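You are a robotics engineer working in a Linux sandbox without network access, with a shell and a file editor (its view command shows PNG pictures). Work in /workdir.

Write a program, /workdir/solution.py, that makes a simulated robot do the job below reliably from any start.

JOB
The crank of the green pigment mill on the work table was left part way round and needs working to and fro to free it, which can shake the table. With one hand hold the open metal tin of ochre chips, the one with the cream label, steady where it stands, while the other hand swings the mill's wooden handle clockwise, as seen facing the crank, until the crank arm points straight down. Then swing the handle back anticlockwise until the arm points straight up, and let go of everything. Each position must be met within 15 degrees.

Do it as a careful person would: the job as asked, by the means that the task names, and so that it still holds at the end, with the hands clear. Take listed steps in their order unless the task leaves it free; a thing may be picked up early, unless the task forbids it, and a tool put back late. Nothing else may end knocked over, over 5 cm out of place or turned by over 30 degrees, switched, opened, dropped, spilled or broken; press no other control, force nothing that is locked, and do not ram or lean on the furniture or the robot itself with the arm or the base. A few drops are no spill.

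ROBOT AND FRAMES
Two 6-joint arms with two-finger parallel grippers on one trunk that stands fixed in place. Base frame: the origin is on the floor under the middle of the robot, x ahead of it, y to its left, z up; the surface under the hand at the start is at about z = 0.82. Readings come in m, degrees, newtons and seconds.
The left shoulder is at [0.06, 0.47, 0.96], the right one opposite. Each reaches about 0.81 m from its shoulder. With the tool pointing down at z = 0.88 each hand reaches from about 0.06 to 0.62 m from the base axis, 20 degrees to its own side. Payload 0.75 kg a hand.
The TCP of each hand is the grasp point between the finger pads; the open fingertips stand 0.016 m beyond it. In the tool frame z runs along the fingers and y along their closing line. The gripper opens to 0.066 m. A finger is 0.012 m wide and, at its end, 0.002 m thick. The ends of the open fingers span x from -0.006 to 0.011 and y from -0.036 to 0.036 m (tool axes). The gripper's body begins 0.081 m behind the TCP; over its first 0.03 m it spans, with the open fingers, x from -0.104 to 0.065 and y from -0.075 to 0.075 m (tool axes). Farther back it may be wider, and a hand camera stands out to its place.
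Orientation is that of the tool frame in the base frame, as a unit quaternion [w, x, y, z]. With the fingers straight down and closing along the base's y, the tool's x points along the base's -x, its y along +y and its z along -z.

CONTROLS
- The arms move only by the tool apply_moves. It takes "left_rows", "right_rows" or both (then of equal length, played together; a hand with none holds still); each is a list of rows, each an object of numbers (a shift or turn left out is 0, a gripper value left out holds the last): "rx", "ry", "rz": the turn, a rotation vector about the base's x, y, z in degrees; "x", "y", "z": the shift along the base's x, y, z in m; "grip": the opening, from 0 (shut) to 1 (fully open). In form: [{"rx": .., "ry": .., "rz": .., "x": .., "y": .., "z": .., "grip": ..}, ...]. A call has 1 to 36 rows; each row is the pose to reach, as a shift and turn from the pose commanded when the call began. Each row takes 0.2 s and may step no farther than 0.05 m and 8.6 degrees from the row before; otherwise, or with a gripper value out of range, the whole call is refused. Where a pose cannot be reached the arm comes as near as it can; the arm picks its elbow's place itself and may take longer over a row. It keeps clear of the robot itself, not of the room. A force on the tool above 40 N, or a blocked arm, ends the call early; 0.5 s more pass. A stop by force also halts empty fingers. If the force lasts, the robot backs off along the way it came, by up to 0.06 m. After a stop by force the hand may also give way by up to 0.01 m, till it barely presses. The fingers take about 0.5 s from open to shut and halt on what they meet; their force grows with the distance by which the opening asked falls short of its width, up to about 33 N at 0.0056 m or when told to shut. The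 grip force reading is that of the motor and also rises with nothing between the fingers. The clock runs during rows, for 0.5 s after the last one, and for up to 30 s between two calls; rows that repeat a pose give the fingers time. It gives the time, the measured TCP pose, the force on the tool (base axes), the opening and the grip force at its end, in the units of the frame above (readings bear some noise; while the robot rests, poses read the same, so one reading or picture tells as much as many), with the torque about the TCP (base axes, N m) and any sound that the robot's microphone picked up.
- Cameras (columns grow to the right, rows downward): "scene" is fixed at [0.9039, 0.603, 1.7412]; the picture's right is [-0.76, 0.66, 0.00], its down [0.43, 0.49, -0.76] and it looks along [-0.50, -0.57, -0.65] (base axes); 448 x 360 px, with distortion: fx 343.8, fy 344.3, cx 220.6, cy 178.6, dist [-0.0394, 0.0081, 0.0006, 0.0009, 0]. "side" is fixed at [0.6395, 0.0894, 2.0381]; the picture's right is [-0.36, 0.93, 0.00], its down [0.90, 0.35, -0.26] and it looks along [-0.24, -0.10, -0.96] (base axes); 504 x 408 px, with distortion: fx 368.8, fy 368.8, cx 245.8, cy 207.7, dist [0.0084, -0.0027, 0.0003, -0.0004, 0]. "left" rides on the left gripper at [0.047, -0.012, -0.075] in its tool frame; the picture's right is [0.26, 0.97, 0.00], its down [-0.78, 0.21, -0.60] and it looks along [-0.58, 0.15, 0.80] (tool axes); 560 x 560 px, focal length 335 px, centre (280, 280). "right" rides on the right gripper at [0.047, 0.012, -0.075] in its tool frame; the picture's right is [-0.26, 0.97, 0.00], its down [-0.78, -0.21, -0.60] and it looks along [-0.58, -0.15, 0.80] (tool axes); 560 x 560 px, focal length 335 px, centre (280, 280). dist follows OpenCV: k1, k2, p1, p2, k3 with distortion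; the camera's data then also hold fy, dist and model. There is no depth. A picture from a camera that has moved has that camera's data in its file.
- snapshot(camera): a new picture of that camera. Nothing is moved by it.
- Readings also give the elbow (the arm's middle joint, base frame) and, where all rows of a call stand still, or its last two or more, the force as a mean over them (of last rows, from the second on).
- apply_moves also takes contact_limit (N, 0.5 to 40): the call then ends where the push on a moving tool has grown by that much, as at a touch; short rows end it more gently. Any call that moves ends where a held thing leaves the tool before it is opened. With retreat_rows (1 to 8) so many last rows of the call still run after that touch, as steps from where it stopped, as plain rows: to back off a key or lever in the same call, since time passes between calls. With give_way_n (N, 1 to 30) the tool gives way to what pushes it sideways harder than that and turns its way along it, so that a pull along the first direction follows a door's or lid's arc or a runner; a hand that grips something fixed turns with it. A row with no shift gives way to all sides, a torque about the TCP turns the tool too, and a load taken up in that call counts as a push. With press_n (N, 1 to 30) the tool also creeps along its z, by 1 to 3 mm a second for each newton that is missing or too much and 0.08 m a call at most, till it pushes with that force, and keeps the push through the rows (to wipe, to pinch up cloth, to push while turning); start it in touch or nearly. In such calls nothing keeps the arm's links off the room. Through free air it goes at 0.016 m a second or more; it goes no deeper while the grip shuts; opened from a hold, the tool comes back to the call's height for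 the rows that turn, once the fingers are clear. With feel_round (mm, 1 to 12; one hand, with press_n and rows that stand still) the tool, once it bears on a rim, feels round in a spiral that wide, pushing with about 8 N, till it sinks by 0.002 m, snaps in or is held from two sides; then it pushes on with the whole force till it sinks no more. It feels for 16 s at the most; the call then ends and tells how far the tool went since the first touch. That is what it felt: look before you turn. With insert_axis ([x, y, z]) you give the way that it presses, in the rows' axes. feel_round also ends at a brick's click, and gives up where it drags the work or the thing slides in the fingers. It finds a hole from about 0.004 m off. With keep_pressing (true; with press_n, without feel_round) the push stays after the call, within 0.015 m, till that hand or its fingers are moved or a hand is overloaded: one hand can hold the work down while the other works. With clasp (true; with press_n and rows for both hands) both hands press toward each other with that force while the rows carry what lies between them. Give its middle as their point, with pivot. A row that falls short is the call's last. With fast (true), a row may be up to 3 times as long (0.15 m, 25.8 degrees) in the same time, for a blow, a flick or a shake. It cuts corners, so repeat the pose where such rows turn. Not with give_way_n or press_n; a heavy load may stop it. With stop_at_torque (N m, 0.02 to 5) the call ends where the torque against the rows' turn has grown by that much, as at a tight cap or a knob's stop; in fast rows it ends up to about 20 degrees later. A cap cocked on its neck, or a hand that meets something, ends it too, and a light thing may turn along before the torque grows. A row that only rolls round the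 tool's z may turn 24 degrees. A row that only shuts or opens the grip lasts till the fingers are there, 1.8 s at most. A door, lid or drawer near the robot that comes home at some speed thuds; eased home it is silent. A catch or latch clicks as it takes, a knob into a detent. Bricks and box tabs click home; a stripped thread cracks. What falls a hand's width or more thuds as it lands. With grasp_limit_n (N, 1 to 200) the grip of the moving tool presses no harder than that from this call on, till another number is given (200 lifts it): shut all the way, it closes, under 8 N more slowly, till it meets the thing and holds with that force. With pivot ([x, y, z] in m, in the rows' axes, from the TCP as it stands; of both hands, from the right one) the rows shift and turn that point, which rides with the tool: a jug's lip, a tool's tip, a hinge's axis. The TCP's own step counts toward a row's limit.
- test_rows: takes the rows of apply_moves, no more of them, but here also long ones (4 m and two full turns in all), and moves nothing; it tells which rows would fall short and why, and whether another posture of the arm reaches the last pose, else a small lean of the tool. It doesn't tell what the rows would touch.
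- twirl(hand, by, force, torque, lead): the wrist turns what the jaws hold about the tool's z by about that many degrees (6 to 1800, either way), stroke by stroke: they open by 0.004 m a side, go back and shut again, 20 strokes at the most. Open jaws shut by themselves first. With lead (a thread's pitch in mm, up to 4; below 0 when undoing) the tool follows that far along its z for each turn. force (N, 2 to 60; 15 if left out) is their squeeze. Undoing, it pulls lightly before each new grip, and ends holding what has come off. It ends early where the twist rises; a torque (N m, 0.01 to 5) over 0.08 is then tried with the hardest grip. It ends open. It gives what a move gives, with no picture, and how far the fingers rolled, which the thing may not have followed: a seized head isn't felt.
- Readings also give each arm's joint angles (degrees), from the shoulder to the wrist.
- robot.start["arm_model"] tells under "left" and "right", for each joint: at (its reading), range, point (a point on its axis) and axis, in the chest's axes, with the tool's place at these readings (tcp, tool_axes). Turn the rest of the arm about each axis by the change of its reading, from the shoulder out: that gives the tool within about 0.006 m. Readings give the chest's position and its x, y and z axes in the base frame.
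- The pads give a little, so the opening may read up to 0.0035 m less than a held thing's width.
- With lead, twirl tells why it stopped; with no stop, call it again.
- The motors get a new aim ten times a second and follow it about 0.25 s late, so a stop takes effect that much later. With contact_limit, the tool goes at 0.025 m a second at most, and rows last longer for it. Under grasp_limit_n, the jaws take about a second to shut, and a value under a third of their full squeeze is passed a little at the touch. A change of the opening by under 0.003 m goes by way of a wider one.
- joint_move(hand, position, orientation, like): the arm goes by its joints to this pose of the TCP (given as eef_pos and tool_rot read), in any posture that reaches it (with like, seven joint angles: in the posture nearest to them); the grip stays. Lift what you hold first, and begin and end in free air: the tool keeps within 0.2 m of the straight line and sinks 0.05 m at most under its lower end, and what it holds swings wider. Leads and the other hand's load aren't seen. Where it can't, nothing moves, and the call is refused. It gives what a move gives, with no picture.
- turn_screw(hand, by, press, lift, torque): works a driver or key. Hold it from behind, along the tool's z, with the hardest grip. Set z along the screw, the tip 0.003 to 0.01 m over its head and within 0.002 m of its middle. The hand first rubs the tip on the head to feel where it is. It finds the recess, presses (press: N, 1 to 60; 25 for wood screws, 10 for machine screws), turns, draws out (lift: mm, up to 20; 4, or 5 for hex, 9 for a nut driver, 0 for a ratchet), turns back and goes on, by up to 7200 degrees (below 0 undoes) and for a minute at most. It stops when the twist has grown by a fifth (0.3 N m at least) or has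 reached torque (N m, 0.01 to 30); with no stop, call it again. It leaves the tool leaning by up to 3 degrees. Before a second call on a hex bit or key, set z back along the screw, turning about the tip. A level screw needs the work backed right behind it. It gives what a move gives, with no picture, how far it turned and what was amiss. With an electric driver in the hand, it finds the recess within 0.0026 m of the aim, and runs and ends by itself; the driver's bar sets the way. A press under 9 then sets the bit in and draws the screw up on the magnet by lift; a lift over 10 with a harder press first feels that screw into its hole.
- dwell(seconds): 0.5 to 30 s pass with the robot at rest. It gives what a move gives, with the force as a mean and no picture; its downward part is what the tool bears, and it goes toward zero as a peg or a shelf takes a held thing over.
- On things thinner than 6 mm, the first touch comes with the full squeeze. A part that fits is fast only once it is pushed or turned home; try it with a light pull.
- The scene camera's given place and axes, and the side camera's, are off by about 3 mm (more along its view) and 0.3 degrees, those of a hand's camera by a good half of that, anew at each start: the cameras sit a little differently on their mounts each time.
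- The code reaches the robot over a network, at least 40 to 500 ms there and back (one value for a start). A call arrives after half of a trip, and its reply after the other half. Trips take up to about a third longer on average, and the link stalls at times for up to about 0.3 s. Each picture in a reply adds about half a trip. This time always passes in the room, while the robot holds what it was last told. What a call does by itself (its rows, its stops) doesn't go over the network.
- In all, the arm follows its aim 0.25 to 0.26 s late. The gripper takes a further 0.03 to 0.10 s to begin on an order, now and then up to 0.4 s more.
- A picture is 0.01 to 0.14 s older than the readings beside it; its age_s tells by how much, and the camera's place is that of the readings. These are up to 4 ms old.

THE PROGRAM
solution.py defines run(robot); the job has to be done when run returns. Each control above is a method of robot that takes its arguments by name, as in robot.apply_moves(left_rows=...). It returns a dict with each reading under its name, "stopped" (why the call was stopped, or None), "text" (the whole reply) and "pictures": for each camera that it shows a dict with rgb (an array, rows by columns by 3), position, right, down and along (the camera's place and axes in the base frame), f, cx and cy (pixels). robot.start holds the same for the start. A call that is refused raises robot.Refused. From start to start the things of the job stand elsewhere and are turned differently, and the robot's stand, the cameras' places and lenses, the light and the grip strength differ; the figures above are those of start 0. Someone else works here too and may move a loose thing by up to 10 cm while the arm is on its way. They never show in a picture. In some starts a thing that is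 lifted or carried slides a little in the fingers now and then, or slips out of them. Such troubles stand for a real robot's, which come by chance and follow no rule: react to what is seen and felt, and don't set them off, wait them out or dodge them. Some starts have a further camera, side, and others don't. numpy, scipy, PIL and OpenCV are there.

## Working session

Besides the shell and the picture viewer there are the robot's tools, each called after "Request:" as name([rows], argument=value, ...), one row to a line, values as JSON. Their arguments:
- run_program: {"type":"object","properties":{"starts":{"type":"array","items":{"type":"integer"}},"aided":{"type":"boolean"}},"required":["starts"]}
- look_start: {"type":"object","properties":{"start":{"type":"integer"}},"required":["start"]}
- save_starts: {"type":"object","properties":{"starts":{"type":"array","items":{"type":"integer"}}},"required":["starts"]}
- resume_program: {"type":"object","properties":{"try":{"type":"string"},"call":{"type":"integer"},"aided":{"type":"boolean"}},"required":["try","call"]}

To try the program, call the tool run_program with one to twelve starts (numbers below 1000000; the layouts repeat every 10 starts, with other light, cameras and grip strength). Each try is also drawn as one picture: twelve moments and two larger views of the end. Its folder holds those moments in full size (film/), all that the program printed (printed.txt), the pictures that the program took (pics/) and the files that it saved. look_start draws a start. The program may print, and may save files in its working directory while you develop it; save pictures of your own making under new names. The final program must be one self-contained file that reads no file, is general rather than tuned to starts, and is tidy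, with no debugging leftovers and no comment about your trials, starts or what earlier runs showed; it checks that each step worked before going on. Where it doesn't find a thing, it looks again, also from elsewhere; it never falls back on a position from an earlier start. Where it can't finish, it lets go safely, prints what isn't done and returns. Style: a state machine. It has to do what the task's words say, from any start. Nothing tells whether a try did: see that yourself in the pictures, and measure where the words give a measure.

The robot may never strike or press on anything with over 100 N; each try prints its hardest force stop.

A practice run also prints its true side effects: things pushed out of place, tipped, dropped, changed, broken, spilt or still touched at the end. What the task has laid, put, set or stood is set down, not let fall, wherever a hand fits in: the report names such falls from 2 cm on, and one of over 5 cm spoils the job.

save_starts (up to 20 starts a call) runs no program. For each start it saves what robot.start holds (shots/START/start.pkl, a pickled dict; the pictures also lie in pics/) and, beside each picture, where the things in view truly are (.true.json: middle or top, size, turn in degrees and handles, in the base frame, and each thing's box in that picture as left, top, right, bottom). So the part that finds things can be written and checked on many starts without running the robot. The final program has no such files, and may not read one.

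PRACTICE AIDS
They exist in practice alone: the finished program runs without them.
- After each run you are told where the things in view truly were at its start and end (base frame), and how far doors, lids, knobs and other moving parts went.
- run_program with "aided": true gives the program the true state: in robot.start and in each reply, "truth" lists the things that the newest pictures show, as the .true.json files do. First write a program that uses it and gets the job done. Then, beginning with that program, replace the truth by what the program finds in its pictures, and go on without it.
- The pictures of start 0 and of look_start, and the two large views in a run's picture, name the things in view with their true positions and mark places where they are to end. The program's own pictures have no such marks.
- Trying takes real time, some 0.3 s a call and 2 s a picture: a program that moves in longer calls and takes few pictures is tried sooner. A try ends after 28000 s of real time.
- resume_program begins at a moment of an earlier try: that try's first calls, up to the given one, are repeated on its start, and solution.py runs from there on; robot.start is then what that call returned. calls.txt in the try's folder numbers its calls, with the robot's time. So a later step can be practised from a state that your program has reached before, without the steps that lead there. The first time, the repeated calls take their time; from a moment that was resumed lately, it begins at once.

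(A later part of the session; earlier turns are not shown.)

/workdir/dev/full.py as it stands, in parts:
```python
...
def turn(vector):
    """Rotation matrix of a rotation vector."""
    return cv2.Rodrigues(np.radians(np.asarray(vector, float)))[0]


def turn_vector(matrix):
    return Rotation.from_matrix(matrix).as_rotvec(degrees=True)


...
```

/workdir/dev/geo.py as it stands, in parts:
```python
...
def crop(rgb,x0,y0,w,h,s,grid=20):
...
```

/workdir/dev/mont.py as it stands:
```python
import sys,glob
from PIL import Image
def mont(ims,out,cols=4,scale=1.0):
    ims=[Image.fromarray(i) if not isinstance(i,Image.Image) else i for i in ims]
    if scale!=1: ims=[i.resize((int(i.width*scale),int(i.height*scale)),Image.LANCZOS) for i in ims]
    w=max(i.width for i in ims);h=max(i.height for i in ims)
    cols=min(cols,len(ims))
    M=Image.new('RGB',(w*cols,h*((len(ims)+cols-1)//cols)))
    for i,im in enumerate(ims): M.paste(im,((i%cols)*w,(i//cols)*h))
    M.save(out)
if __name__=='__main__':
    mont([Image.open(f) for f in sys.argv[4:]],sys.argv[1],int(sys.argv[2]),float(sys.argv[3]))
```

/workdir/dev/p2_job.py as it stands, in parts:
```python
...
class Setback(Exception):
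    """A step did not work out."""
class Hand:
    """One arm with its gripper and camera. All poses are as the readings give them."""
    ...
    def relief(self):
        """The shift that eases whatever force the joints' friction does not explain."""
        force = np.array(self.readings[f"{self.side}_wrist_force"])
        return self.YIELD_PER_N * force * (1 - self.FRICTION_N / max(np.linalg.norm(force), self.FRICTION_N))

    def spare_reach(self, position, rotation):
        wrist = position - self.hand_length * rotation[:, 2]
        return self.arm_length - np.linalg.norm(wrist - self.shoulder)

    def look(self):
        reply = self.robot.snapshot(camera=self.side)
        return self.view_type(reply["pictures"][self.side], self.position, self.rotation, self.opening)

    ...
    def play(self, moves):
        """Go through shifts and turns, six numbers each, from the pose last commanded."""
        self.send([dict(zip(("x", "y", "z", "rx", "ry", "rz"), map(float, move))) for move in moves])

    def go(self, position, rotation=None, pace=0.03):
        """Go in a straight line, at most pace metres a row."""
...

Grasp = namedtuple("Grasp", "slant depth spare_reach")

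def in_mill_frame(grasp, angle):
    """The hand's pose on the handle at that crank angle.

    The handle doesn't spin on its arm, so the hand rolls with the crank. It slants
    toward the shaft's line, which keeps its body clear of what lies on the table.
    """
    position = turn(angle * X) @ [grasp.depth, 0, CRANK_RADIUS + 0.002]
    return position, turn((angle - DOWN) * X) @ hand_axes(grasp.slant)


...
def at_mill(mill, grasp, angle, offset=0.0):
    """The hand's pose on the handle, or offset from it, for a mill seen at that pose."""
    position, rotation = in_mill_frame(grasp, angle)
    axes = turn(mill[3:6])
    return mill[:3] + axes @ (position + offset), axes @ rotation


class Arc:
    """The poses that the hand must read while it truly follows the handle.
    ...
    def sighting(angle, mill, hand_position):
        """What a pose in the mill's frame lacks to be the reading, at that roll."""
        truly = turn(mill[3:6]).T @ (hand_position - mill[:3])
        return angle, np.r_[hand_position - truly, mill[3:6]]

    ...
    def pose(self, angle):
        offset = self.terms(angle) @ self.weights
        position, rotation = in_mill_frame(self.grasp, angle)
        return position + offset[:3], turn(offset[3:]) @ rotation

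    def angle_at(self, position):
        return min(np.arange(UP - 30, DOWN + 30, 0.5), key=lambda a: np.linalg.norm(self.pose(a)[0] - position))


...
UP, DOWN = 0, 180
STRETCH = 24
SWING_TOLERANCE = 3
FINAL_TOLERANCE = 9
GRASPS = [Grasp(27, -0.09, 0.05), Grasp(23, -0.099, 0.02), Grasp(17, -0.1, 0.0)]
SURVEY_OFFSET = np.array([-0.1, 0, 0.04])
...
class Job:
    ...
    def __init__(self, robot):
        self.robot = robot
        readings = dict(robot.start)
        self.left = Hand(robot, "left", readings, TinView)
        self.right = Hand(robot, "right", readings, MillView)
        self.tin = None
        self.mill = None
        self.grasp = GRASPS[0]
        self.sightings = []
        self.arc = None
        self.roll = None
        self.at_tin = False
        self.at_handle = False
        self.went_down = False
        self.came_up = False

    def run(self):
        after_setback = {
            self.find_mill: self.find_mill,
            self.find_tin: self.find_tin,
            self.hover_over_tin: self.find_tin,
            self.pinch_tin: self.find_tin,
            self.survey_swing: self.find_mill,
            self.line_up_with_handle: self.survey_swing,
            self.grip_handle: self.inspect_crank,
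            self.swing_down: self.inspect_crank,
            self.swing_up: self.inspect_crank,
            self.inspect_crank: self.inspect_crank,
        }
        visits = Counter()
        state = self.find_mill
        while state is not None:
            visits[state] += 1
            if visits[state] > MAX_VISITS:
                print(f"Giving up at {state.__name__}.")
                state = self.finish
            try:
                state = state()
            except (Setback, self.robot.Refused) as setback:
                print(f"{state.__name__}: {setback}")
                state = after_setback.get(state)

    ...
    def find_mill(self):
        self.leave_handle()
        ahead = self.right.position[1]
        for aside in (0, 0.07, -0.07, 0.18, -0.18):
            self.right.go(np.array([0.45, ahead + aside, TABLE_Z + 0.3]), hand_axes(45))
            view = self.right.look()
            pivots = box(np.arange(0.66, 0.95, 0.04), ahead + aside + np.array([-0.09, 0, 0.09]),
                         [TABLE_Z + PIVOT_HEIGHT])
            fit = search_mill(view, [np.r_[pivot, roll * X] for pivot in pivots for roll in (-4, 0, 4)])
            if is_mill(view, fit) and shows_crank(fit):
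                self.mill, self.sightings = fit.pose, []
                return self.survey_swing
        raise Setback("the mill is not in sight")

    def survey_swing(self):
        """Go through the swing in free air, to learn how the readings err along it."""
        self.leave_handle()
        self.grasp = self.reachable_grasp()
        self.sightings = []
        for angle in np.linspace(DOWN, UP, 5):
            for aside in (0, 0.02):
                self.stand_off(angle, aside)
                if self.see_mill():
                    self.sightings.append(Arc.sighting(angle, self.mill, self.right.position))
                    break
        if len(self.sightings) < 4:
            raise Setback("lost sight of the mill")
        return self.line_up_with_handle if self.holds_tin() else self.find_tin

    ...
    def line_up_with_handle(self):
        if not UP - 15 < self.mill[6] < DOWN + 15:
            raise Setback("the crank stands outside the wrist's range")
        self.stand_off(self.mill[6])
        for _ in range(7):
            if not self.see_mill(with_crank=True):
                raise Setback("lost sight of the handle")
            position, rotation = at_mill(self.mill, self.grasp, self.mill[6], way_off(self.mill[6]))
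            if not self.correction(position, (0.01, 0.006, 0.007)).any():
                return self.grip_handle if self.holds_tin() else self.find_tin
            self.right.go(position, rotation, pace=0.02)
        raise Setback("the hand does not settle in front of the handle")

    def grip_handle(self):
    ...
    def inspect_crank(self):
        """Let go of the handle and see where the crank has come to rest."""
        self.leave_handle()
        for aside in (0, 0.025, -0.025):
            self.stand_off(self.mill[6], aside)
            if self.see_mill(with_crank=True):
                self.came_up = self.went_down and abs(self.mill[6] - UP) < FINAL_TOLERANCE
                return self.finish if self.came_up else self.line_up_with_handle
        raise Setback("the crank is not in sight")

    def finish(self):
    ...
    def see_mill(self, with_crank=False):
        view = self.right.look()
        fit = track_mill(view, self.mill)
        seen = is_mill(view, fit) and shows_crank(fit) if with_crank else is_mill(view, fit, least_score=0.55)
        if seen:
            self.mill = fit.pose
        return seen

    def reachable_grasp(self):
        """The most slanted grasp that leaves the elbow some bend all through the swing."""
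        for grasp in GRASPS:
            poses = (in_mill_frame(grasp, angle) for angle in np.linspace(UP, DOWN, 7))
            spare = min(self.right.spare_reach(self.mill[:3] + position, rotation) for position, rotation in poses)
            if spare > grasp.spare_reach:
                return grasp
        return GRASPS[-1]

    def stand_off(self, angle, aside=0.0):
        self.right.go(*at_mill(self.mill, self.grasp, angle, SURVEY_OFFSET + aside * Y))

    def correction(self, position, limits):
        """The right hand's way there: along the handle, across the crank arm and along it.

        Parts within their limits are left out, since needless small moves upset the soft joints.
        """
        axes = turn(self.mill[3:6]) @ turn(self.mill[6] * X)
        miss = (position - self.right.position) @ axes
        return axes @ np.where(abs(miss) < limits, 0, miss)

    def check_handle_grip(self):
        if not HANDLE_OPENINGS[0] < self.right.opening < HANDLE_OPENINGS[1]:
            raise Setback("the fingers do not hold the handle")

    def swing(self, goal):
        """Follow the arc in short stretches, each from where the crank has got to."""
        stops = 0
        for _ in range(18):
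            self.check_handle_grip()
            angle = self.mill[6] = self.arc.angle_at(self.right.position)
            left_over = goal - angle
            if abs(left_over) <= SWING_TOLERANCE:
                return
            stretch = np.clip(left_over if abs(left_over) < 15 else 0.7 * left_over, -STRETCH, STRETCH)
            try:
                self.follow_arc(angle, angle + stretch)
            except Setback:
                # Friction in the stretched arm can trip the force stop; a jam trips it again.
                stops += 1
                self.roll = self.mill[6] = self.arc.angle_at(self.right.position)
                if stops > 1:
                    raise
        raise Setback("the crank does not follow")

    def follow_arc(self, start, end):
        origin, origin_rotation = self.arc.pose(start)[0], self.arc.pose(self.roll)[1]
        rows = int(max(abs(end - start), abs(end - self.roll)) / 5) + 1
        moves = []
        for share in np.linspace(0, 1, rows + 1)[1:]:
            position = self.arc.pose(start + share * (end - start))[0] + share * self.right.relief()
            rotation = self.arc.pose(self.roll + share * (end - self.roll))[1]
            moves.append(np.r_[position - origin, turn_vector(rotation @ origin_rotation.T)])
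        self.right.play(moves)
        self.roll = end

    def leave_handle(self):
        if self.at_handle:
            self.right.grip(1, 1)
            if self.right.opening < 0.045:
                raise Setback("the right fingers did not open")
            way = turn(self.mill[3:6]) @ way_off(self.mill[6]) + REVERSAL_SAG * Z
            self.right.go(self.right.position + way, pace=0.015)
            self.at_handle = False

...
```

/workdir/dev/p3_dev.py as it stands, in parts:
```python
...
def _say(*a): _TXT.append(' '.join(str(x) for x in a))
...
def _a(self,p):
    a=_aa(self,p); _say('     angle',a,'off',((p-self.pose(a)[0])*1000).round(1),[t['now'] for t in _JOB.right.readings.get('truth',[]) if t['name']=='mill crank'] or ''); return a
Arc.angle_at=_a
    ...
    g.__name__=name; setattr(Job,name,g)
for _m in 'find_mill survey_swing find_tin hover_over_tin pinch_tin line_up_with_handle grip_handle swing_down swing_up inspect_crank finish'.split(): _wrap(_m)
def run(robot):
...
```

View /workdir/pics/a.png

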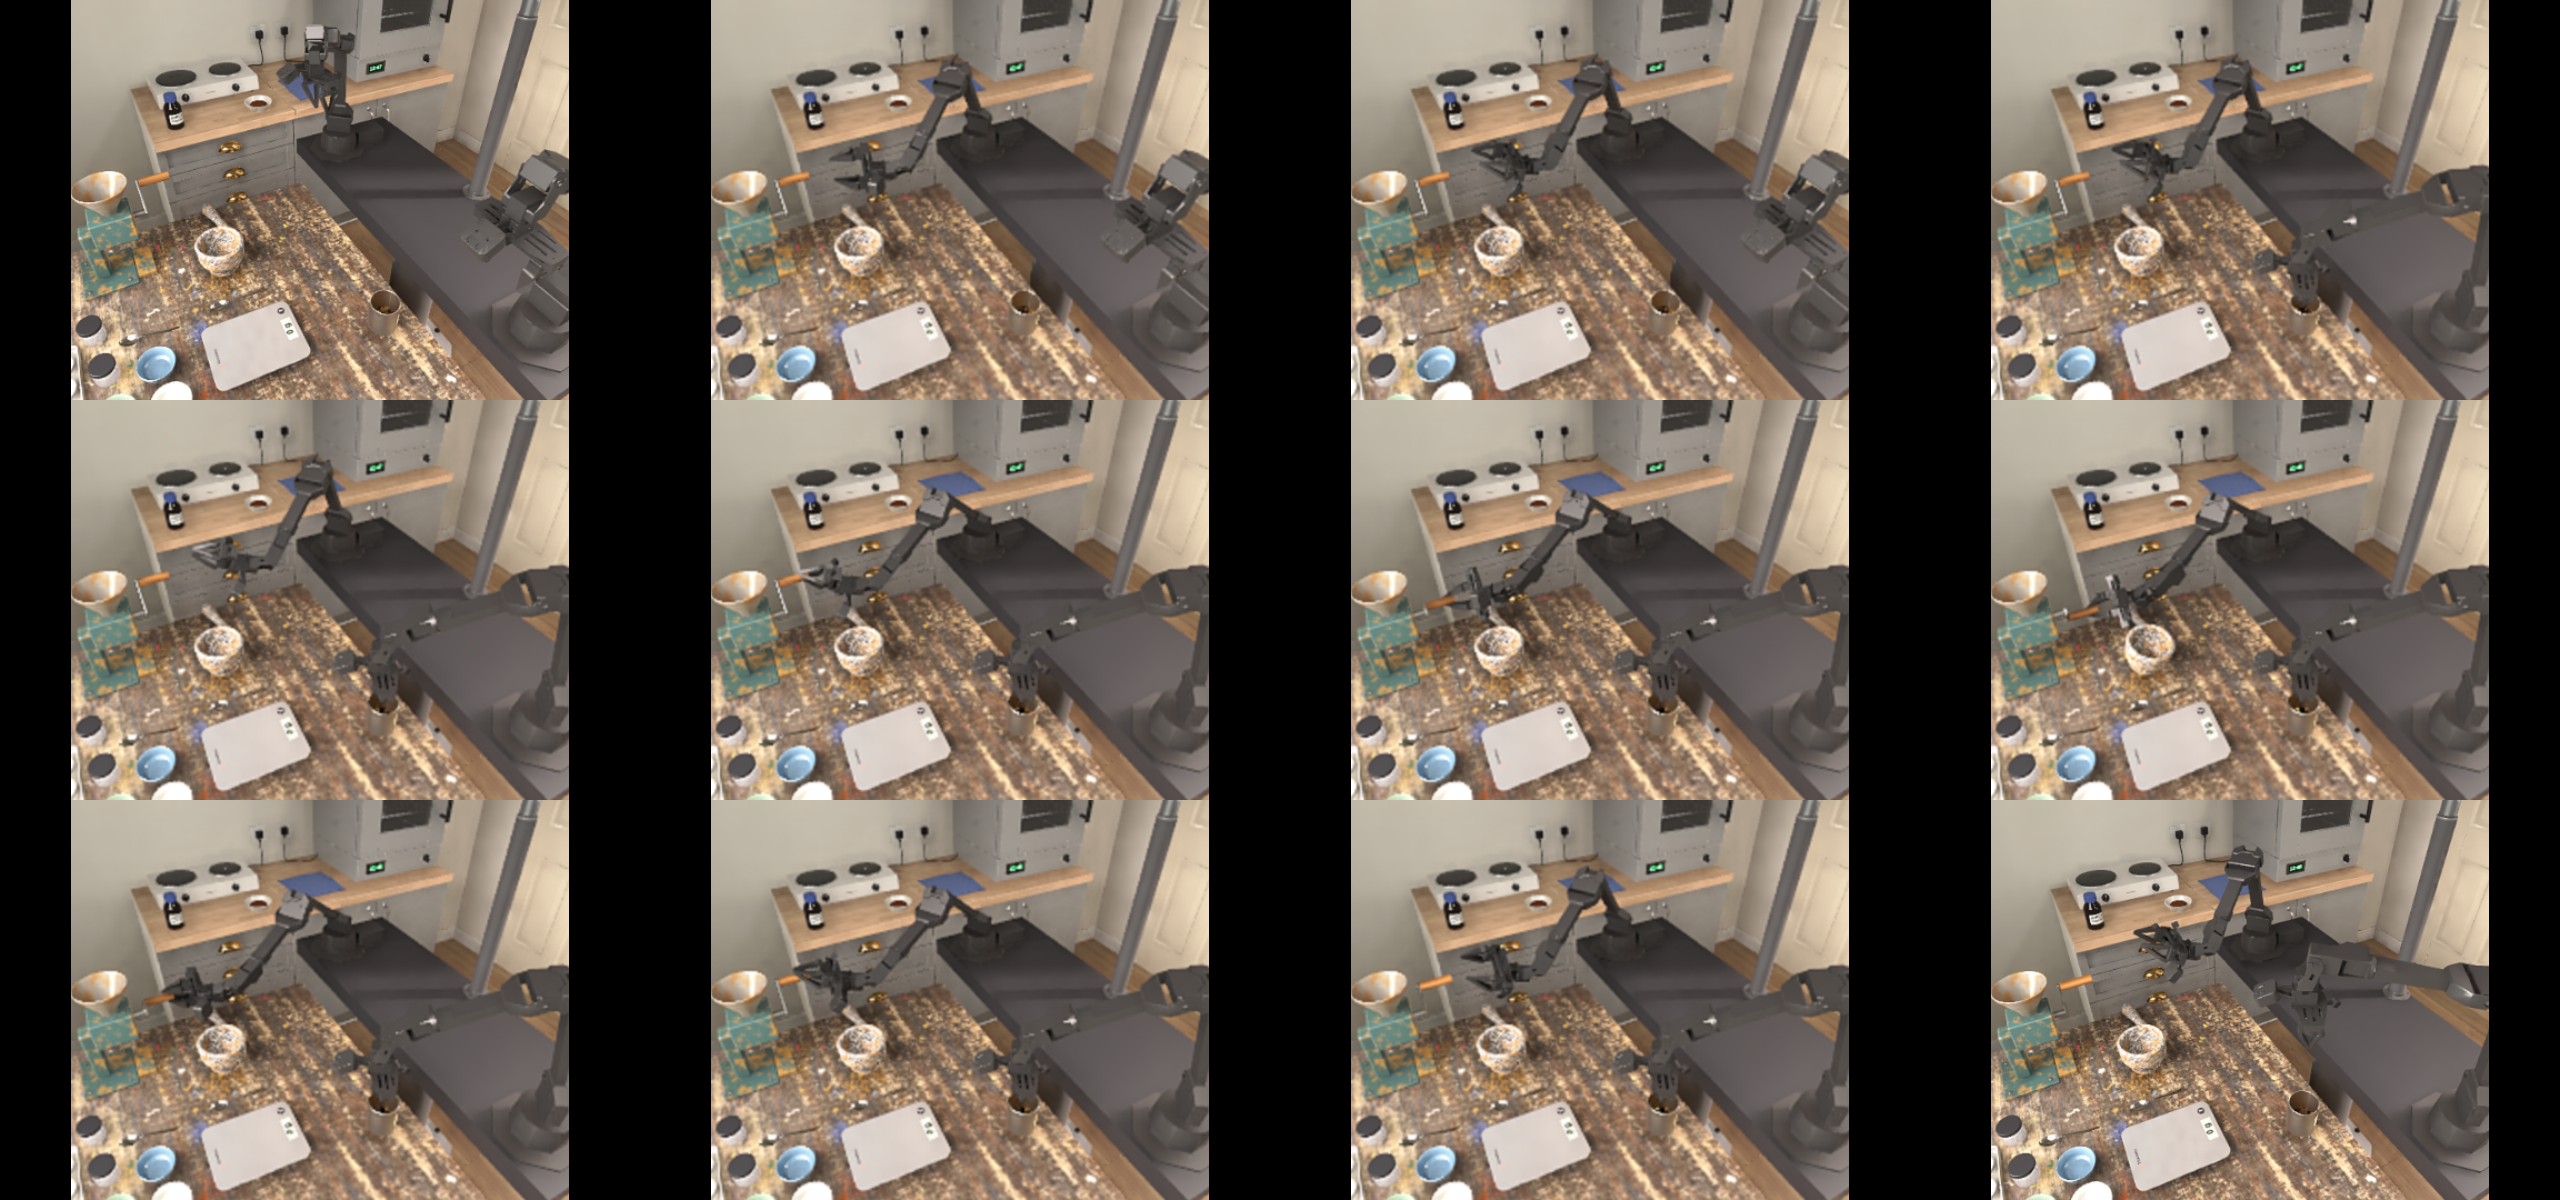

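```bash
cd /workdir/dev; grep -vE "true|miss" ../runs/012_start119/trace.txt | sed -n '/STATE grip_handle/,/STATE inspect/p' | cut -c1-175;  grep -vE "true|miss" ../runs/011_start119/trace.txt | sed -n '/STATE grip_handle/,/STATE inspect/p' | cut -c1-175 | head -40; grep "mill #" ../runs/012_start119/trace.txt
```

```text
STATE grip_handle Grasp(slant=23, depth=-0.099, spare_reach=0.02)
   r t 42.2 p [0.7284, -0.2335, 1.0589] F [-25.2, -13.7, 2.4] M [0.06, -0.21, -0.2] op 0.0661 0.0 q [  30   53    0   57 -132   57   -4] 
     mill #15 True 0.67 [0.7 0.6 0.5 0.8 0.6 0.7 0.4] [ 827. -181. 1003.] [-3.9 -3.1  2.9 44.9]
   r t 43.7 p [0.7299, -0.2361, 1.0569] F [-18.8, -10.9, 3.1] M [0.02, 0.02, 0.05] op 0.0661 0.0 q [  29   53    0   56 -132   57   -4] 
     mill #16 True 0.66 [0.7 0.5 0.5 0.8 0.7 0.7 0.5] [ 827. -181. 1004.] [-4.  -3.   2.9 45.2]
   r t 46.4 p [0.7302, -0.2361, 1.0567] F [-3.6, -1.6, 3.9] M [0.08, 0.46, 0.06] op 0.0227 20.9 q [  29   54    0   56 -132   57   -4] 
STATE swing_down
     angle 45.0 off [ 2.7  2.3 -2.1] [46.6]
   r t 48.1 p [0.7326, -0.2547, 1.0309] F [-21.8, -10.3, 4.0] M [-0.03, -0.25, -0.28] op 0.0227 21.0 q [  30   54    0   56 -121   57   11] 
     angle 68.5 off [ 1.4  3.3 -0.9] [69.9]
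   r t 49.8 p [0.7343, -0.2619, 0.9997] F [-14.4, -5.9, 3.1] M [-0.14, -0.02, -0.3] op 0.0224 20.9 q [  30   54    0   55 -109   55   25] 
     angle 91.5 off [ 0.2  3.3 -0.4] [93.6]
   r t 51.6 p [0.7352, -0.2562, 0.968] F [-28.5, -13.0, 5.1] M [-0.02, -0.09, -0.26] op 0.0224 20.3 q [ 30  55   0  54 -98  51  39] 
     angle 115.5 off [-0.8  2.8  1.2] [117.2]
   r t 53.5 p [0.7352, -0.2373, 0.94] F [-1.1, 1.0, 3.7] M [-0.12, -0.08, -0.19] op 0.0224 21.1 q [ 30  55   0  54 -89  44  55] 
     angle 140.5 off [-1.2  1.4  1.8] [142.2]
   r t 55.4 p [0.7349, -0.2113, 0.923] F [7.0, 4.7, 2.7] M [-0.29, -0.11, -0.13] op 0.0224 21.0 q [ 30  55   0  53 -81  35  70] 
     MOVED mortar ([0.65, -0.091, 0.865], -90.0)
     angle 163.0 off [-0.3  0.3  1. ] [164.8]
   r t 56.9 p [0.7345, -0.1982, 0.9189] F [-0.3, -1.7, 6.0] M [-0.21, -0.09, -0.17] op 0.0224 20.8 q [ 30  55   0  54 -78  31  78] 
     angle 172.5 off [0.1 0.4 0.3] [174.7]
   r t 58.0 p [0.7341, -0.192, 0.9178] F [-10.0, -6.9, 5.3] M [-0.2, -0.09, -0.2] op 0.0224 21.1 q [ 30  55   0  53 -77  30  82] 
     angle 177.0 off [0.2 0.3 0.1] [179.3]
     tin #17 0.78 [374.7 266.7 902.1] [ 0.8 -1.9]
STATE swing_up
     angle 177.0 off [0.2 0.3 0.1] [179.3]
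   r t 60.6 p [0.7349, -0.2219, 0.9274] F [-17.2, -11.1, 8.0] M [1.61, 1.45, 0.1] op 0.0224 20.8 q [ 30  55   0  52 -81  40  66] 
     MOVED mortar ([0.652, -0.099, 0.871], -90.0)
     angle 155.0 off [-0.9  0.1  0.9] [156.5]
   r t 62.3 p [0.735, -0.2422, 0.9435] F [6.4, 1.5, 3.0] M [0.33, 0.23, 0.34] op 0.022 21.1 q [ 30  56   0  52 -90  46  50] 
     MOVED mortar ([0.645, -0.095, 0.87], -97.0)
     angle 136.0 off [-1.4  1.1  0.9] [138.0]
   r t 64.0 p [0.734, -0.2534, 0.9572] F [25.9, 13.7, -0.3] M [0.21, 0.22, 0.41] op 0.0213 21.4 q [ 30  56   0  54 -99  50  38] 
     MOVED mortar ([0.65, -0.091, 0.865], -101.0)
     angle 123.5 off [-2.3  0.5  0.5] [125.7]
   r t 65.8 p [0.7338, -0.2592, 0.9675] F [19.3, 15.7, -5.8] M [0.3, 0.08, 0.23] op 0.0206 21.1 q [  30   56    0   55 -104   52   28] 
     angle 115.0 off [-2.2  0.   0. ] [117.6]
   r t 67.4 p [0.734, -0.2631, 0.9773] F [-0.9, -1.0, -0.9] M [-0.32, -0.21, -0.17] op 0.0206 20.6 q [  30   55    0   56 -106   53   24] 
     angle 107.5 off [-1.5 -0.5 -0.3] [110.4]
     angle 107.5 off [-1.5 -0.5 -0.3] [110.4]
   r t 69.1 p [0.7336, -0.2654, 1.0] F [8.2, 5.7, 0.1] M [0.38, 0.06, 0.22] op 0.0203 21.0 q [  29   55    0   57 -116   56   11] 
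     angle 91.5 off [-0.5 -0.2 -0.1] [94.9]
   r t 70.8 p [0.7337, -0.2632, 1.0163] F [14.2, 8.0, -3.8] M [0.26, 0.16, 0.24] op 0.0203 20.7 q [  28   54    0   58 -123   57   -1] 
     angle 80.0 off [ 1. -0. -0.] [83.9]
   r t 72.6 p [0.7332, -0.2545, 1.0447] F [4.0, 0.6, -4.5] M [0.12, -0.27, -0.16] op 0.0199 21.0 q [  28   52    0   59 -127   56  -11] 
     angle 60.0 off [ 3.3 -2.3  2.2] [63.2]
   r t 74.3 p [0.7312, -0.2292, 1.0725] F [-7.6, -6.6, -8.8] M [0.12, -0.22, -0.26] op 0.0192 20.9 q [  29   51    0   58 -136   54  -26] 
     angle 35.0 off [ 5.2 -2.1  5. ] [37.3]
   r t 76.2 p [0.7282, -0.1914, 1.0865] F [20.7, 7.5, -7.8] M [0.19, -0.27, -0.34] op 0.0189 21.4 q [  29   50    0   58 -147   48  -41] 
     angle 8.0 off [ 6.2 -0.2  6.5] [10.6]
   r t 77.6 p [0.727, -0.177, 1.0866] F [31.3, 14.0, -5.6] M [0.38, -0.34, -0.19] op 0.0189 20.8 q [  29   50    0   59 -153   45  -47] 
     angle -1.5 off [6.2 0.7 6.4] [1.4]
STATE inspect_crank
STATE grip_handle Grasp(slant=23, depth=-0.099, spare_reach=0.02)
   r t 43.1 p [0.7268, -0.2346, 1.0536] F [-24.5, -12.7, 2.2] M [-0.03, -0.31, -0.17] op 0.0661 0.0 q [  30   53    0   58 -132   57   -3] 
     mill #15 True 0.65 [0.6 0.6 0.5 0.8 0.6 0.7 0.4] [ 827. -180. 1003.] [-3.9 -3.1  3.  45. ]
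   r t 44.9 p [0.7282, -0.2372, 1.0564] F [-22.4, -12.2, 2.4] M [-0.12, 0.03, 0.13] op 0.0661 0.1 q [  29   53    0   58 -132   57   -4] 
     mill #16 True 0.67 [0.7 0.5 0.6 0.8 0.7 0.7 0.5] [ 827. -181. 1004.] [-4.  -3.1  2.9 45.1]
   r t 47.5 p [0.729, -0.2382, 1.0586] F [-4.6, -1.9, 4.5] M [0.07, 0.43, 0.13] op 0.0217 20.8 q [  29   53    0   57 -132   57   -4] 
STATE swing_down
     angle 45.0 off [ 1.   0.3 -0.4] 
   r t 49.2 p [0.7312, -0.2576, 1.0318] F [-22.8, -11.7, 3.6] M [-0.07, -0.28, -0.21] op 0.0217 20.7 q [  30   53    0   56 -120   57   10] 
     angle 68.5 off [-0.2  0.5 -0.1] 
   r t 50.9 p [0.7328, -0.2653, 0.9995] F [-18.7, -9.3, 4.5] M [-0.17, -0.13, -0.25] op 0.0213 20.8 q [  30   54    0   56 -109   55   26] 
     angle 92.0 off [-1.5  0.   0.1] 
   r t 52.8 p [0.734, -0.2594, 0.9662] F [-22.2, -9.7, 4.1] M [-0.14, -0.27, -0.31] op 0.0213 21.5 q [ 30  54   0  55 -98  50  40] 
     angle 116.0 off [-2.1 -0.6 -0. ] 
   r t 54.7 p [0.7337, -0.2422, 0.9394] F [-15.4, -7.3, 4.1] M [-0.19, -0.19, -0.34] op 0.021 21.1 q [ 30  54   0  55 -88  43  55] 
     angle 138.0 off [-2.8 -0.9 -1.3] 
   r t 56.4 p [0.7335, -0.2192, 0.9226] F [-23.3, -13.3, 6.3] M [-0.3, -0.06, 0.26] op 0.021 20.9 q [ 30  54   0  54 -81  36  68] 
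     angle 158.0 off [-2.3 -1.1 -2.3] 
   r t 58.0 p [0.733, -0.2028, 0.9167] F [-9.7, -7.3, 4.6] M [-0.19, 0.0, -0.19] op 0.0206 21.0 q [ 30  54   0  54 -78  32  78] 
     angle 170.0 off [-1.9 -0.8 -2.9] 
   r t 59.3 p [0.7327, -0.1924, 0.9147] F [-20.5, -15.3, 6.4] M [-0.2, -0.01, -0.18] op 0.0206 21.4 q [ 30  55   0  54 -77  30  82] 
     angle 177.0 off [-1.5 -0.2 -3.4] 
     tin #17 0.78 [375.  266.6 902.9] [ 0.1 -2.2]
STATE swing_up
     angle 177.0 off [-1.5 -0.2 -3.4] 
   r t 61.9 p [0.7332, -0.2221, 0.9245] F [-12.3, -7.9, 8.0] M [2.44, 2.07, 0.13] op 0.021 20.4 q [ 30  55   0  52 -80  40  69] 
     angle 155.5 off [-2.7 -0.8 -1.9] 
   r t 63.6 p [0.7337, -0.2428, 0.939] F [10.6, 2.5, 0.6] M [0.38, 0.16, 0.29] op 0.0203 20.8 q [ 30  56   0  53 -90  46  50] 
     angle 138.0 off [-2.8 -1.5 -1.7] 
   r t 65.3 p [0.7331, -0.2536, 0.9518] F [27.2, 13.4, 0.1] M [0.26, 0.09, 0.29] op 0.0196 21.4 q [ 30  56   0  55 -98  50  39] 
     angle 126.5 off [-3.3 -1.9 -1.4] 
   r t 67.1 p [0.7328, -0.2611, 0.9639] F [30.8, 18.4, -4.7] M [0.12, -0.09, 0.11] op 0.0196 20.5 q [  30   55    0   56 -102   52   31] 
     angle 117.0 off [-3.3 -2.9 -1. ] 
   r t 68.8 p [0.7333, -0.2661, 0.9778] F [6.8, 9.9, -9.8] M [0.35, -0.05, 0.14] op 0.0196 20.8 q [  30   54    0   56 -105   53   22] 
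     angle 106.5 off [-2.2 -3.1 -1.2] 
   r t 70.5 p [0.7355, -0.2688, 0.9883] F [10.7, 11.3, -18.9] M [0.43, -0.27, 0.1] op 0.0196 21.4 q [  29   54    0   56 -108   53   14] 
     angle 99.5 off [ 0.5 -4.  -0.4] 
   r t 72.0 p [0.7374, -0.2707, 0.9947] F [-2.4, -1.6, 0.4] M [-0.22, -0.17, 0.55] op 0.0199 21.2 q [  29   54    0   56 -109   53    9] 
     angle 95.5 off [ 2.8 -5.5  0.3] 
     angle 95.5 off [ 2.8 -5.5  0.3] 
     mill #0 True 0.69 [0.7 0.8 0.7 0.8 0.6 0.7 0.8] [ 841. -207. 1018.] [-4.2 -3.1  0.6 45.4]
     mill #1 True 0.72 [0.6 0.8 0.6 0.8 0.6 0.7 0.8] [ 830. -176. 1004.] [-3.9 -2.5  3.  44.8]
     mill #2 True 0.66 [0.7 0.8 0.6 0.8 0.8 0.6 0.5] [ 830. -176. 1006.] [-3.7 -2.7  3.3 44.3]
     mill #3 True 0.68 [0.4 0.7 0.7 0.8 0.8 0.7 0. ] [ 830. -176. 1008.] [-3.6 -3.   3.3 44.9]
     mill #4 True 0.66 [0.7 0.7 0.6 0.8 0.7 0.6 0.6] [ 828. -175. 1011.] [-3.8 -3.3  3.7 45.6]
     mill #5 True 0.68 [0.7 0.7 0.7 0.8 0.6 0.7 0.7] [ 826. -172. 1013.] [-3.2 -3.5  4.  45.2]
     mill #11 True 0.70 [0.8 0.7 0.6 0.8 0.7 0.7 0.7] [ 829. -175. 1011.] [-3.6 -3.3  3.5 45.7]
     mill #12 True 0.66 [0.7 0.6 0.6 0.8 0.7 0.6 0.6] [ 828. -175. 1008.] [-3.7 -3.3  3.7 45.3]
     mill #13 True 0.67 [0.7 0.4 0.5 0.8 0.7 0.6 0.7] [ 827. -174. 1007.] [-3.7 -3.1  3.7 45.4]
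     mill #15 True 0.67 [0.7 0.6 0.5 0.8 0.6 0.7 0.4] [ 827. -181. 1003.] [-3.9 -3.1  2.9 44.9]
     mill #16 True 0.66 [0.7 0.5 0.5 0.8 0.7 0.7 0.5] [ 827. -181. 1004.] [-4.  -3.   2.9 45.2]
     mill #18 True 0.66 [0.7 0.5 0.6 0.8 0.6 0.7 0.7] [ 827. -173. 1013.] [-3.2 -3.5  4.   1.6]
```

```bash
cd /workdir/dev; ls ../runs/012_start119/film; python - <<'E'
from PIL import Image
from mont import mont
import glob,json
fs=['../runs/011_start119/film/06_53s.png','../runs/011_start119/film/07_64s.png']+sorted(glob.glob('../runs/012_start119/film/*.png'))[5:9]
mont([Image.open(f).crop((90,140,290,300)).resize((600,480),Image.BICUBIC) for f in fs],'../pics/a.png',3)
for t in json.load(open('../shots/9/pics/000_scene.true.json'))['things']: print(t)
E
```

```text
00_0s.png
01_6s.png
02_18s.png
03_23s.png
04_35s.png
05_42s.png
06_53s.png
07_61s.png
08_71s.png
09_76s.png
10_87s.png
11_89s.png
{'name': 'ochre tin', 'centre': [0.368, 0.271, 0.862], 'size': [0.072, 0.072, 0.085], 'yaw': -91.0, 'tilt': 0, 'foot_top_z': [0.82, 0.905], 'box': [286, 174, 312, 205]}
{'name': 'mill crank', 'centre': [0.776, -0.25, 1.032], 'handles': [[0.753, -0.265, 1.047]], 'moves': 'turns', 'axis': [1.0, 0.0, 0.0], 'pivot': [0.833, -0.21, 0.992], 'now': 45.0, 'shut_open': [0.0, 360.0], 'box': [80, 240, 102, 276]}
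```

View /workdir/pics/a.png

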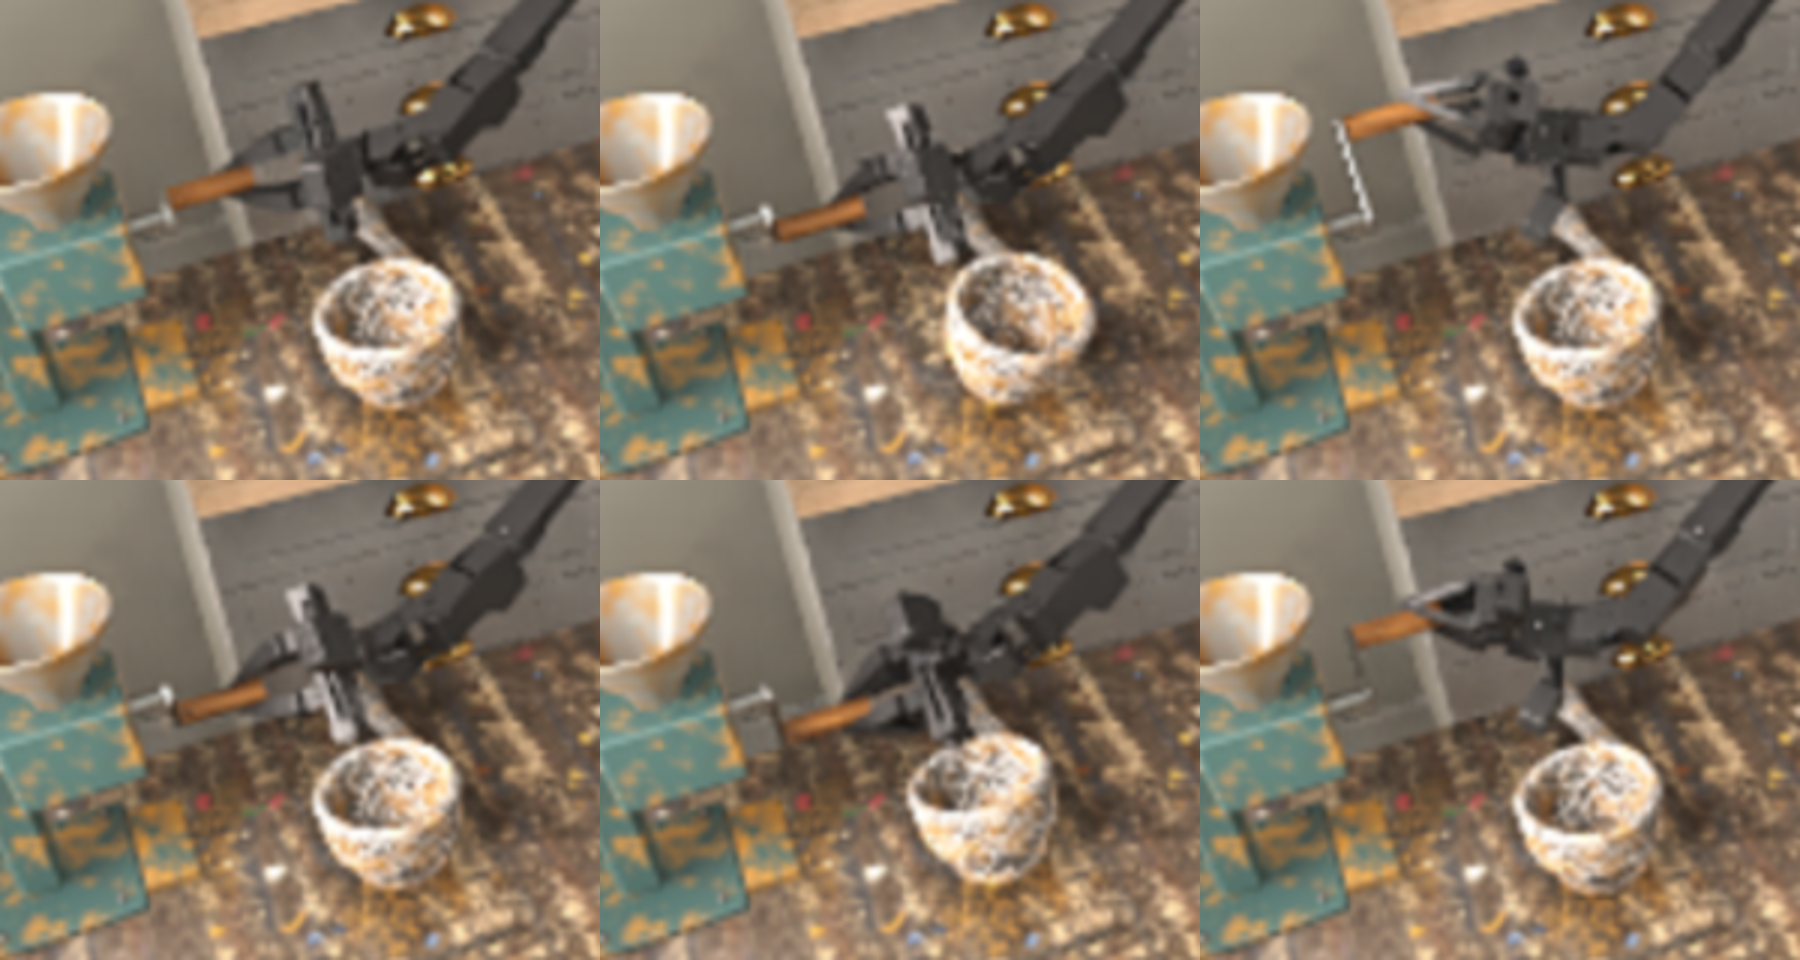

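```bash
cd /workdir/dev; cp p2_job.py p2_v11.bak; cp p1_vision.py p1_v11.bak; python - <<'E'
def rep(s,a,b):
    assert s.count(a)==1,(s.count(a),a)
    return s.replace(a,b)
s=open('p2_job.py').read()
s=rep(s,'namedtuple("Grasp", "slant depth spare_reach")','namedtuple("Grasp", "slant depth lead")')
s=rep(s,"GRASPS = [Grasp(27, -0.09, 0.05), Grasp(23, -0.099, 0.02), Grasp(17, -0.1, 0.0)]",
"GRASPS = [Grasp(25, -0.09, 18), Grasp(21, -0.097, 18), Grasp(27, -0.09, 0), Grasp(17, -0.1, 18)]\nLEAST_SPARE_REACH = 0.028\nLEAST_WRIST_BEND = 9")
s=rep(s,'''    toward the shaft's line, which keeps its body clear of what lies on the table.
''','''    toward the shaft's line and its roll leads the crank's, both of which keep the
    wide body of the gripper clear of what lies on the table.
''')
s=rep(s,"turn((angle - DOWN) * X) @ hand_axes","turn((angle + grasp.lead - DOWN) * X) @ hand_axes")
old=s[s.index("    def reachable_grasp(self):"):s.index("    def stand_off(")]
s=rep(s,old,'''    def reachable_grasp(self):
        """The first grasp that leaves the elbow and the wrist some bend all through the swing."""
        for grasp in GRASPS:
            poses = (in_mill_frame(grasp, angle) for angle in np.linspace(UP, DOWN, 7))
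            if all(self.right.is_at_ease(self.mill[:3] + position, rotation) for position, rotation in poses):
                return grasp
        return GRASPS[-1]

''')
old=s[s.index("    def spare_reach(self"):s.index("    def look(self):")]
s=rep(s,old,'''    def is_at_ease(self, position, rotation):
        """Whether neither the elbow nor the wrist is nearly straight at that pose."""
        reach = position - self.hand_length * rotation[:, 2] - self.shoulder
        sideways = np.cross(Z, reach) / np.linalg.norm(reach[:2])
        return (self.arm_length - np.linalg.norm(reach) > LEAST_SPARE_REACH
                and abs(rotation[:, 2] @ sideways) > np.sin(np.radians(LEAST_WRIST_BEND)))

''')
old=s[s.index("    def swing(self, goal):"):s.index("    def leave_handle(self):")]
new='''    def swing(self, goal):
        """Follow the arc in short stretches, till the hand reads that the crank is there."""
        stops = 0
        for _ in range(18):
            self.check_handle_grip()
            angle = self.mill[6] = self.arc.angle_at(self.right.position)
            left_over = goal - angle
            if abs(left_over) <= SWING_TOLERANCE:
                return
            if abs(self.aim - angle) > STRETCH:
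                break
            try:
                self.follow_arc(np.clip(left_over if abs(left_over) < 15 else 0.7 * left_over, -STRETCH, STRETCH))
            except Setback:
                # Friction in the stretched arm can trip the force stop; a jam trips it again.
                stops += 1
                self.aim = self.mill[6] = self.arc.angle_at(self.right.position)
                if stops > 1:
                    raise
        raise Setback("the crank does not follow")

    def follow_arc(self, stretch):
        origin, origin_rotation = self.arc.pose(self.aim)
        moves = []
        for share in np.linspace(0, 1, int(abs(stretch) / 5) + 2)[1:]:
            position, rotation = self.arc.pose(self.aim + share * stretch)
            moves.append(np.r_[position - origin + share * self.right.relief(),
                               turn_vector(rotation @ origin_rotation.T)])
        self.right.play(moves)
        self.aim += stretch

'''
s=rep(s,old,new)
s=s.replace("self.roll","self.aim")
open('p2_job.py','w').write(s)
s=open('p3_dev.py').read()
s=rep(s,"_say('     angle',a,","_say('     aim %.1f angle'%_JOB.aim,a,")
open('p3_dev.py','w').write(s)
E
cat p1_vision.py p2_job.py > full.py; cat > t11.py <<'E'
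import pickle,re,glob,numpy as np,full as S,types,sys
d=pickle.load(open('../shots/0/start.pkl','rb')); h=S.Hand(types.SimpleNamespace(start=d),'right',d,None); print(h.arm_length,h.hand_length)
def ev(m,g):
    o=[]
    for p,r in (S.in_mill_frame(g,a) for a in np.linspace(0,180,7)):
        reach=m+p-h.hand_length*r[:,2]-h.shoulder; s=np.cross(S.Z,reach)/np.linalg.norm(reach[:2])
        o.append((h.arm_length-np.linalg.norm(reach),abs(np.degrees(np.arcsin(r[:,2]@s)))))
    return '%.3f/%.0f'%tuple(np.min(o,0))
for f in sorted(glob.glob(f'../runs/{sys.argv[1]}/trace.txt')):
    l=[x for x in open(f) if 'mill #0' in x][0]; m=np.array([float(x) for x in re.findall(r'\[(.*?)\]',l)[1].split()])/1000
    print(f.split('/')[2],m,[ev(m,g) for g in S.GRASPS])
E
python t11.py '011*'; cat p1_vision.py p2_job.py p3_dev.py > ../solution.py
```

```text
0.6058807120079637 0.1998094342117008
011_start100 [ 0.786 -0.275  1.001] ['0.098/11', '0.110/14', '0.102/20', '0.117/16']
011_start101 [ 0.79  -0.242  1.022] ['0.078/14', '0.089/17', '0.082/23', '0.095/19']
011_start102 [ 0.78  -0.202  0.979] ['0.069/18', '0.081/21', '0.075/27', '0.089/24']
011_start103 [ 0.791 -0.158  1.003] ['0.033/22', '0.045/25', '0.040/30', '0.052/27']
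011_start104 [ 0.786 -0.363  0.974] ['0.132/2', '0.144/4', '0.133/12', '0.152/6']
011_start105 [ 0.788 -0.25   1.   ] ['0.085/14', '0.097/16', '0.090/23', '0.104/19']
011_start106 [ 0.836 -0.207  0.995] ['0.023/15', '0.035/18', '0.028/24', '0.042/21']
011_start107 [ 0.794 -0.261  1.   ] ['0.085/12', '0.097/15', '0.089/21', '0.104/17']
011_start108 [ 0.782 -0.154  0.994] ['0.039/22', '0.050/25', '0.046/31', '0.058/28']
011_start109 [ 0.851 -0.206  1.015] ['0.008/15', '0.020/18', '0.013/24', '0.026/20']
011_start116 [ 0.835 -0.21   0.995] ['0.025/15', '0.037/18', '0.030/24', '0.045/20']
011_start119 [ 0.841 -0.207  1.018] ['0.017/15', '0.028/18', '0.022/24', '0.035/20']
```

```bash
cd /workdir/dev; python - <<'E'
def rep(s,a,b):
    assert s.count(a)==1,(s.count(a),a)
    return s.replace(a,b)
s=open('p2_job.py').read()
s=rep(s,'''                self.mill, self.sightings = fit.pose, []
                return self.survey_swing
        raise Setback("the mill is not in sight")
''','''                self.mill = fit.pose
                return self.choose_grasp
        raise Setback("the mill is not in sight")

    def choose_grasp(self):
        """From close by, take the first grasp that the arm can keep all through the swing."""
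        if not self.look_from_front(DOWN):
            raise Setback("the mill is not where it seemed to be")
        self.grasp = next(filter(self.is_workable, GRASPS), GRASPS[-1])
        return self.survey_swing
''')
s=rep(s,'''        self.grasp = self.reachable_grasp()
        self.sightings = []
        for angle in np.linspace(DOWN, UP, 5):
            for aside in (0, 0.02):
                self.stand_off(angle, aside)
                if self.see_mill():
                    self.sightings.append(Arc.sighting(angle, self.mill, self.right.position))
                    break
''','''        self.sightings = []
        for angle in np.linspace(DOWN, UP, 5):
            if self.look_from_front(angle):
                self.sightings.append(Arc.sighting(angle, self.mill, self.right.position))
''')
s=rep(s,'''        for aside in (0, 0.025, -0.025):
            self.stand_off(self.mill[6], aside)
            if self.see_mill(with_crank=True):
                self.came_up = self.went_down and abs(self.mill[6] - UP) < FINAL_TOLERANCE
                return self.finish if self.came_up else self.line_up_with_handle
        raise Setback("the crank is not in sight")
''','''        if not self.look_from_front(self.mill[6], with_crank=True):
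            raise Setback("the crank is not in sight")
        self.came_up = self.went_down and abs(self.mill[6] - UP) < FINAL_TOLERANCE
        return self.finish if self.came_up else self.line_up_with_handle
''')
s=rep(s,'''        self.stand_off(self.mill[6])
        for _ in range(7):
            if not self.see_mill(with_crank=True):
                raise Setback("lost sight of the handle")
''','''        seen = self.look_from_front(self.mill[6], with_crank=True)
        for _ in range(7):
            if not seen:
                raise Setback("lost sight of the handle")
''')
s=rep(s,'''            self.right.go(position, rotation, pace=0.02)
''','''            self.right.go(position, rotation, pace=0.02)
            seen = self.see_mill(with_crank=True)
''')
old=s[s.index("    def reachable_grasp(self):"):s.index("    def correction(")]
s=rep(s,old,'''    def look_from_front(self, angle, with_crank=False):
        """Look at the mill, rolled as for that crank angle; if need be, also from either side."""
        for aside in (0, 0.025, -0.025):
            self.right.go(*at_mill(self.mill, self.grasp, angle, SURVEY_OFFSET + aside * Y))
            if self.see_mill(with_crank):
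                return True
        return False

    def is_workable(self, grasp):
        poses = (in_mill_frame(grasp, angle) for angle in np.linspace(UP, DOWN, 7))
        return all(self.right.is_at_ease(self.mill[:3] + position, rotation) for position, rotation in poses)

''')
s=rep(s,"            self.survey_swing: self.find_mill,\n","")
s=rep(s,"            self.find_mill: self.find_mill,\n","            self.find_mill: self.find_mill,\n            self.choose_grasp: self.find_mill,\n            self.survey_swing: self.find_mill,\n")
open('p2_job.py','w').write(s)
s=open('p3_dev.py').read()
s=rep(s,"'find_mill survey","'find_mill choose_grasp survey")
open('p3_dev.py','w').write(s)
E
cat p1_vision.py p2_job.py > full.py; sed -i "s/mill #0/mill #1 /" t11.py; python t11.py '011*'; cat p1_vision.py p2_job.py p3_dev.py > ../solution.py
```

```text
0.6058807120079637 0.1998094342117008
011_start100 [ 0.787 -0.254  1.005] ['0.088/13', '0.099/16', '0.092/22', '0.106/18']
011_start101 [ 0.777 -0.229  0.999] ['0.085/16', '0.096/19', '0.090/25', '0.103/21']
011_start102 [ 0.787 -0.222  0.983] ['0.073/16', '0.085/19', '0.079/25', '0.093/22']
011_start103 [ 0.785 -0.145  1.   ] ['0.031/23', '0.042/26', '0.037/31', '0.049/29']
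011_start104 [ 0.797 -0.369  1.003] ['0.121/1', '0.133/3', '0.122/11', '0.140/5']
011_start105 [ 0.783 -0.25   0.99 ] ['0.090/14', '0.102/16', '0.095/23', '0.110/19']
011_start106 [ 0.834 -0.208  0.99 ] ['0.026/15', '0.038/18', '0.030/24', '0.045/21']
011_start107 [ 0.792 -0.244  1.003] ['0.079/14', '0.090/17', '0.083/23', '0.097/19']
011_start108 [ 0.782 -0.158  0.988] ['0.042/22', '0.053/25', '0.048/30', '0.061/28']
011_start109 [ 0.838 -0.176  1.007] ['0.005/18', '0.016/21', '0.010/26', '0.023/23']
011_start116 [ 0.834 -0.212  0.991] ['0.027/15', '0.039/18', '0.032/24', '0.047/20']
011_start119 [ 0.83  -0.176  1.004] ['0.012/18', '0.023/21', '0.017/27', '0.030/24']
```

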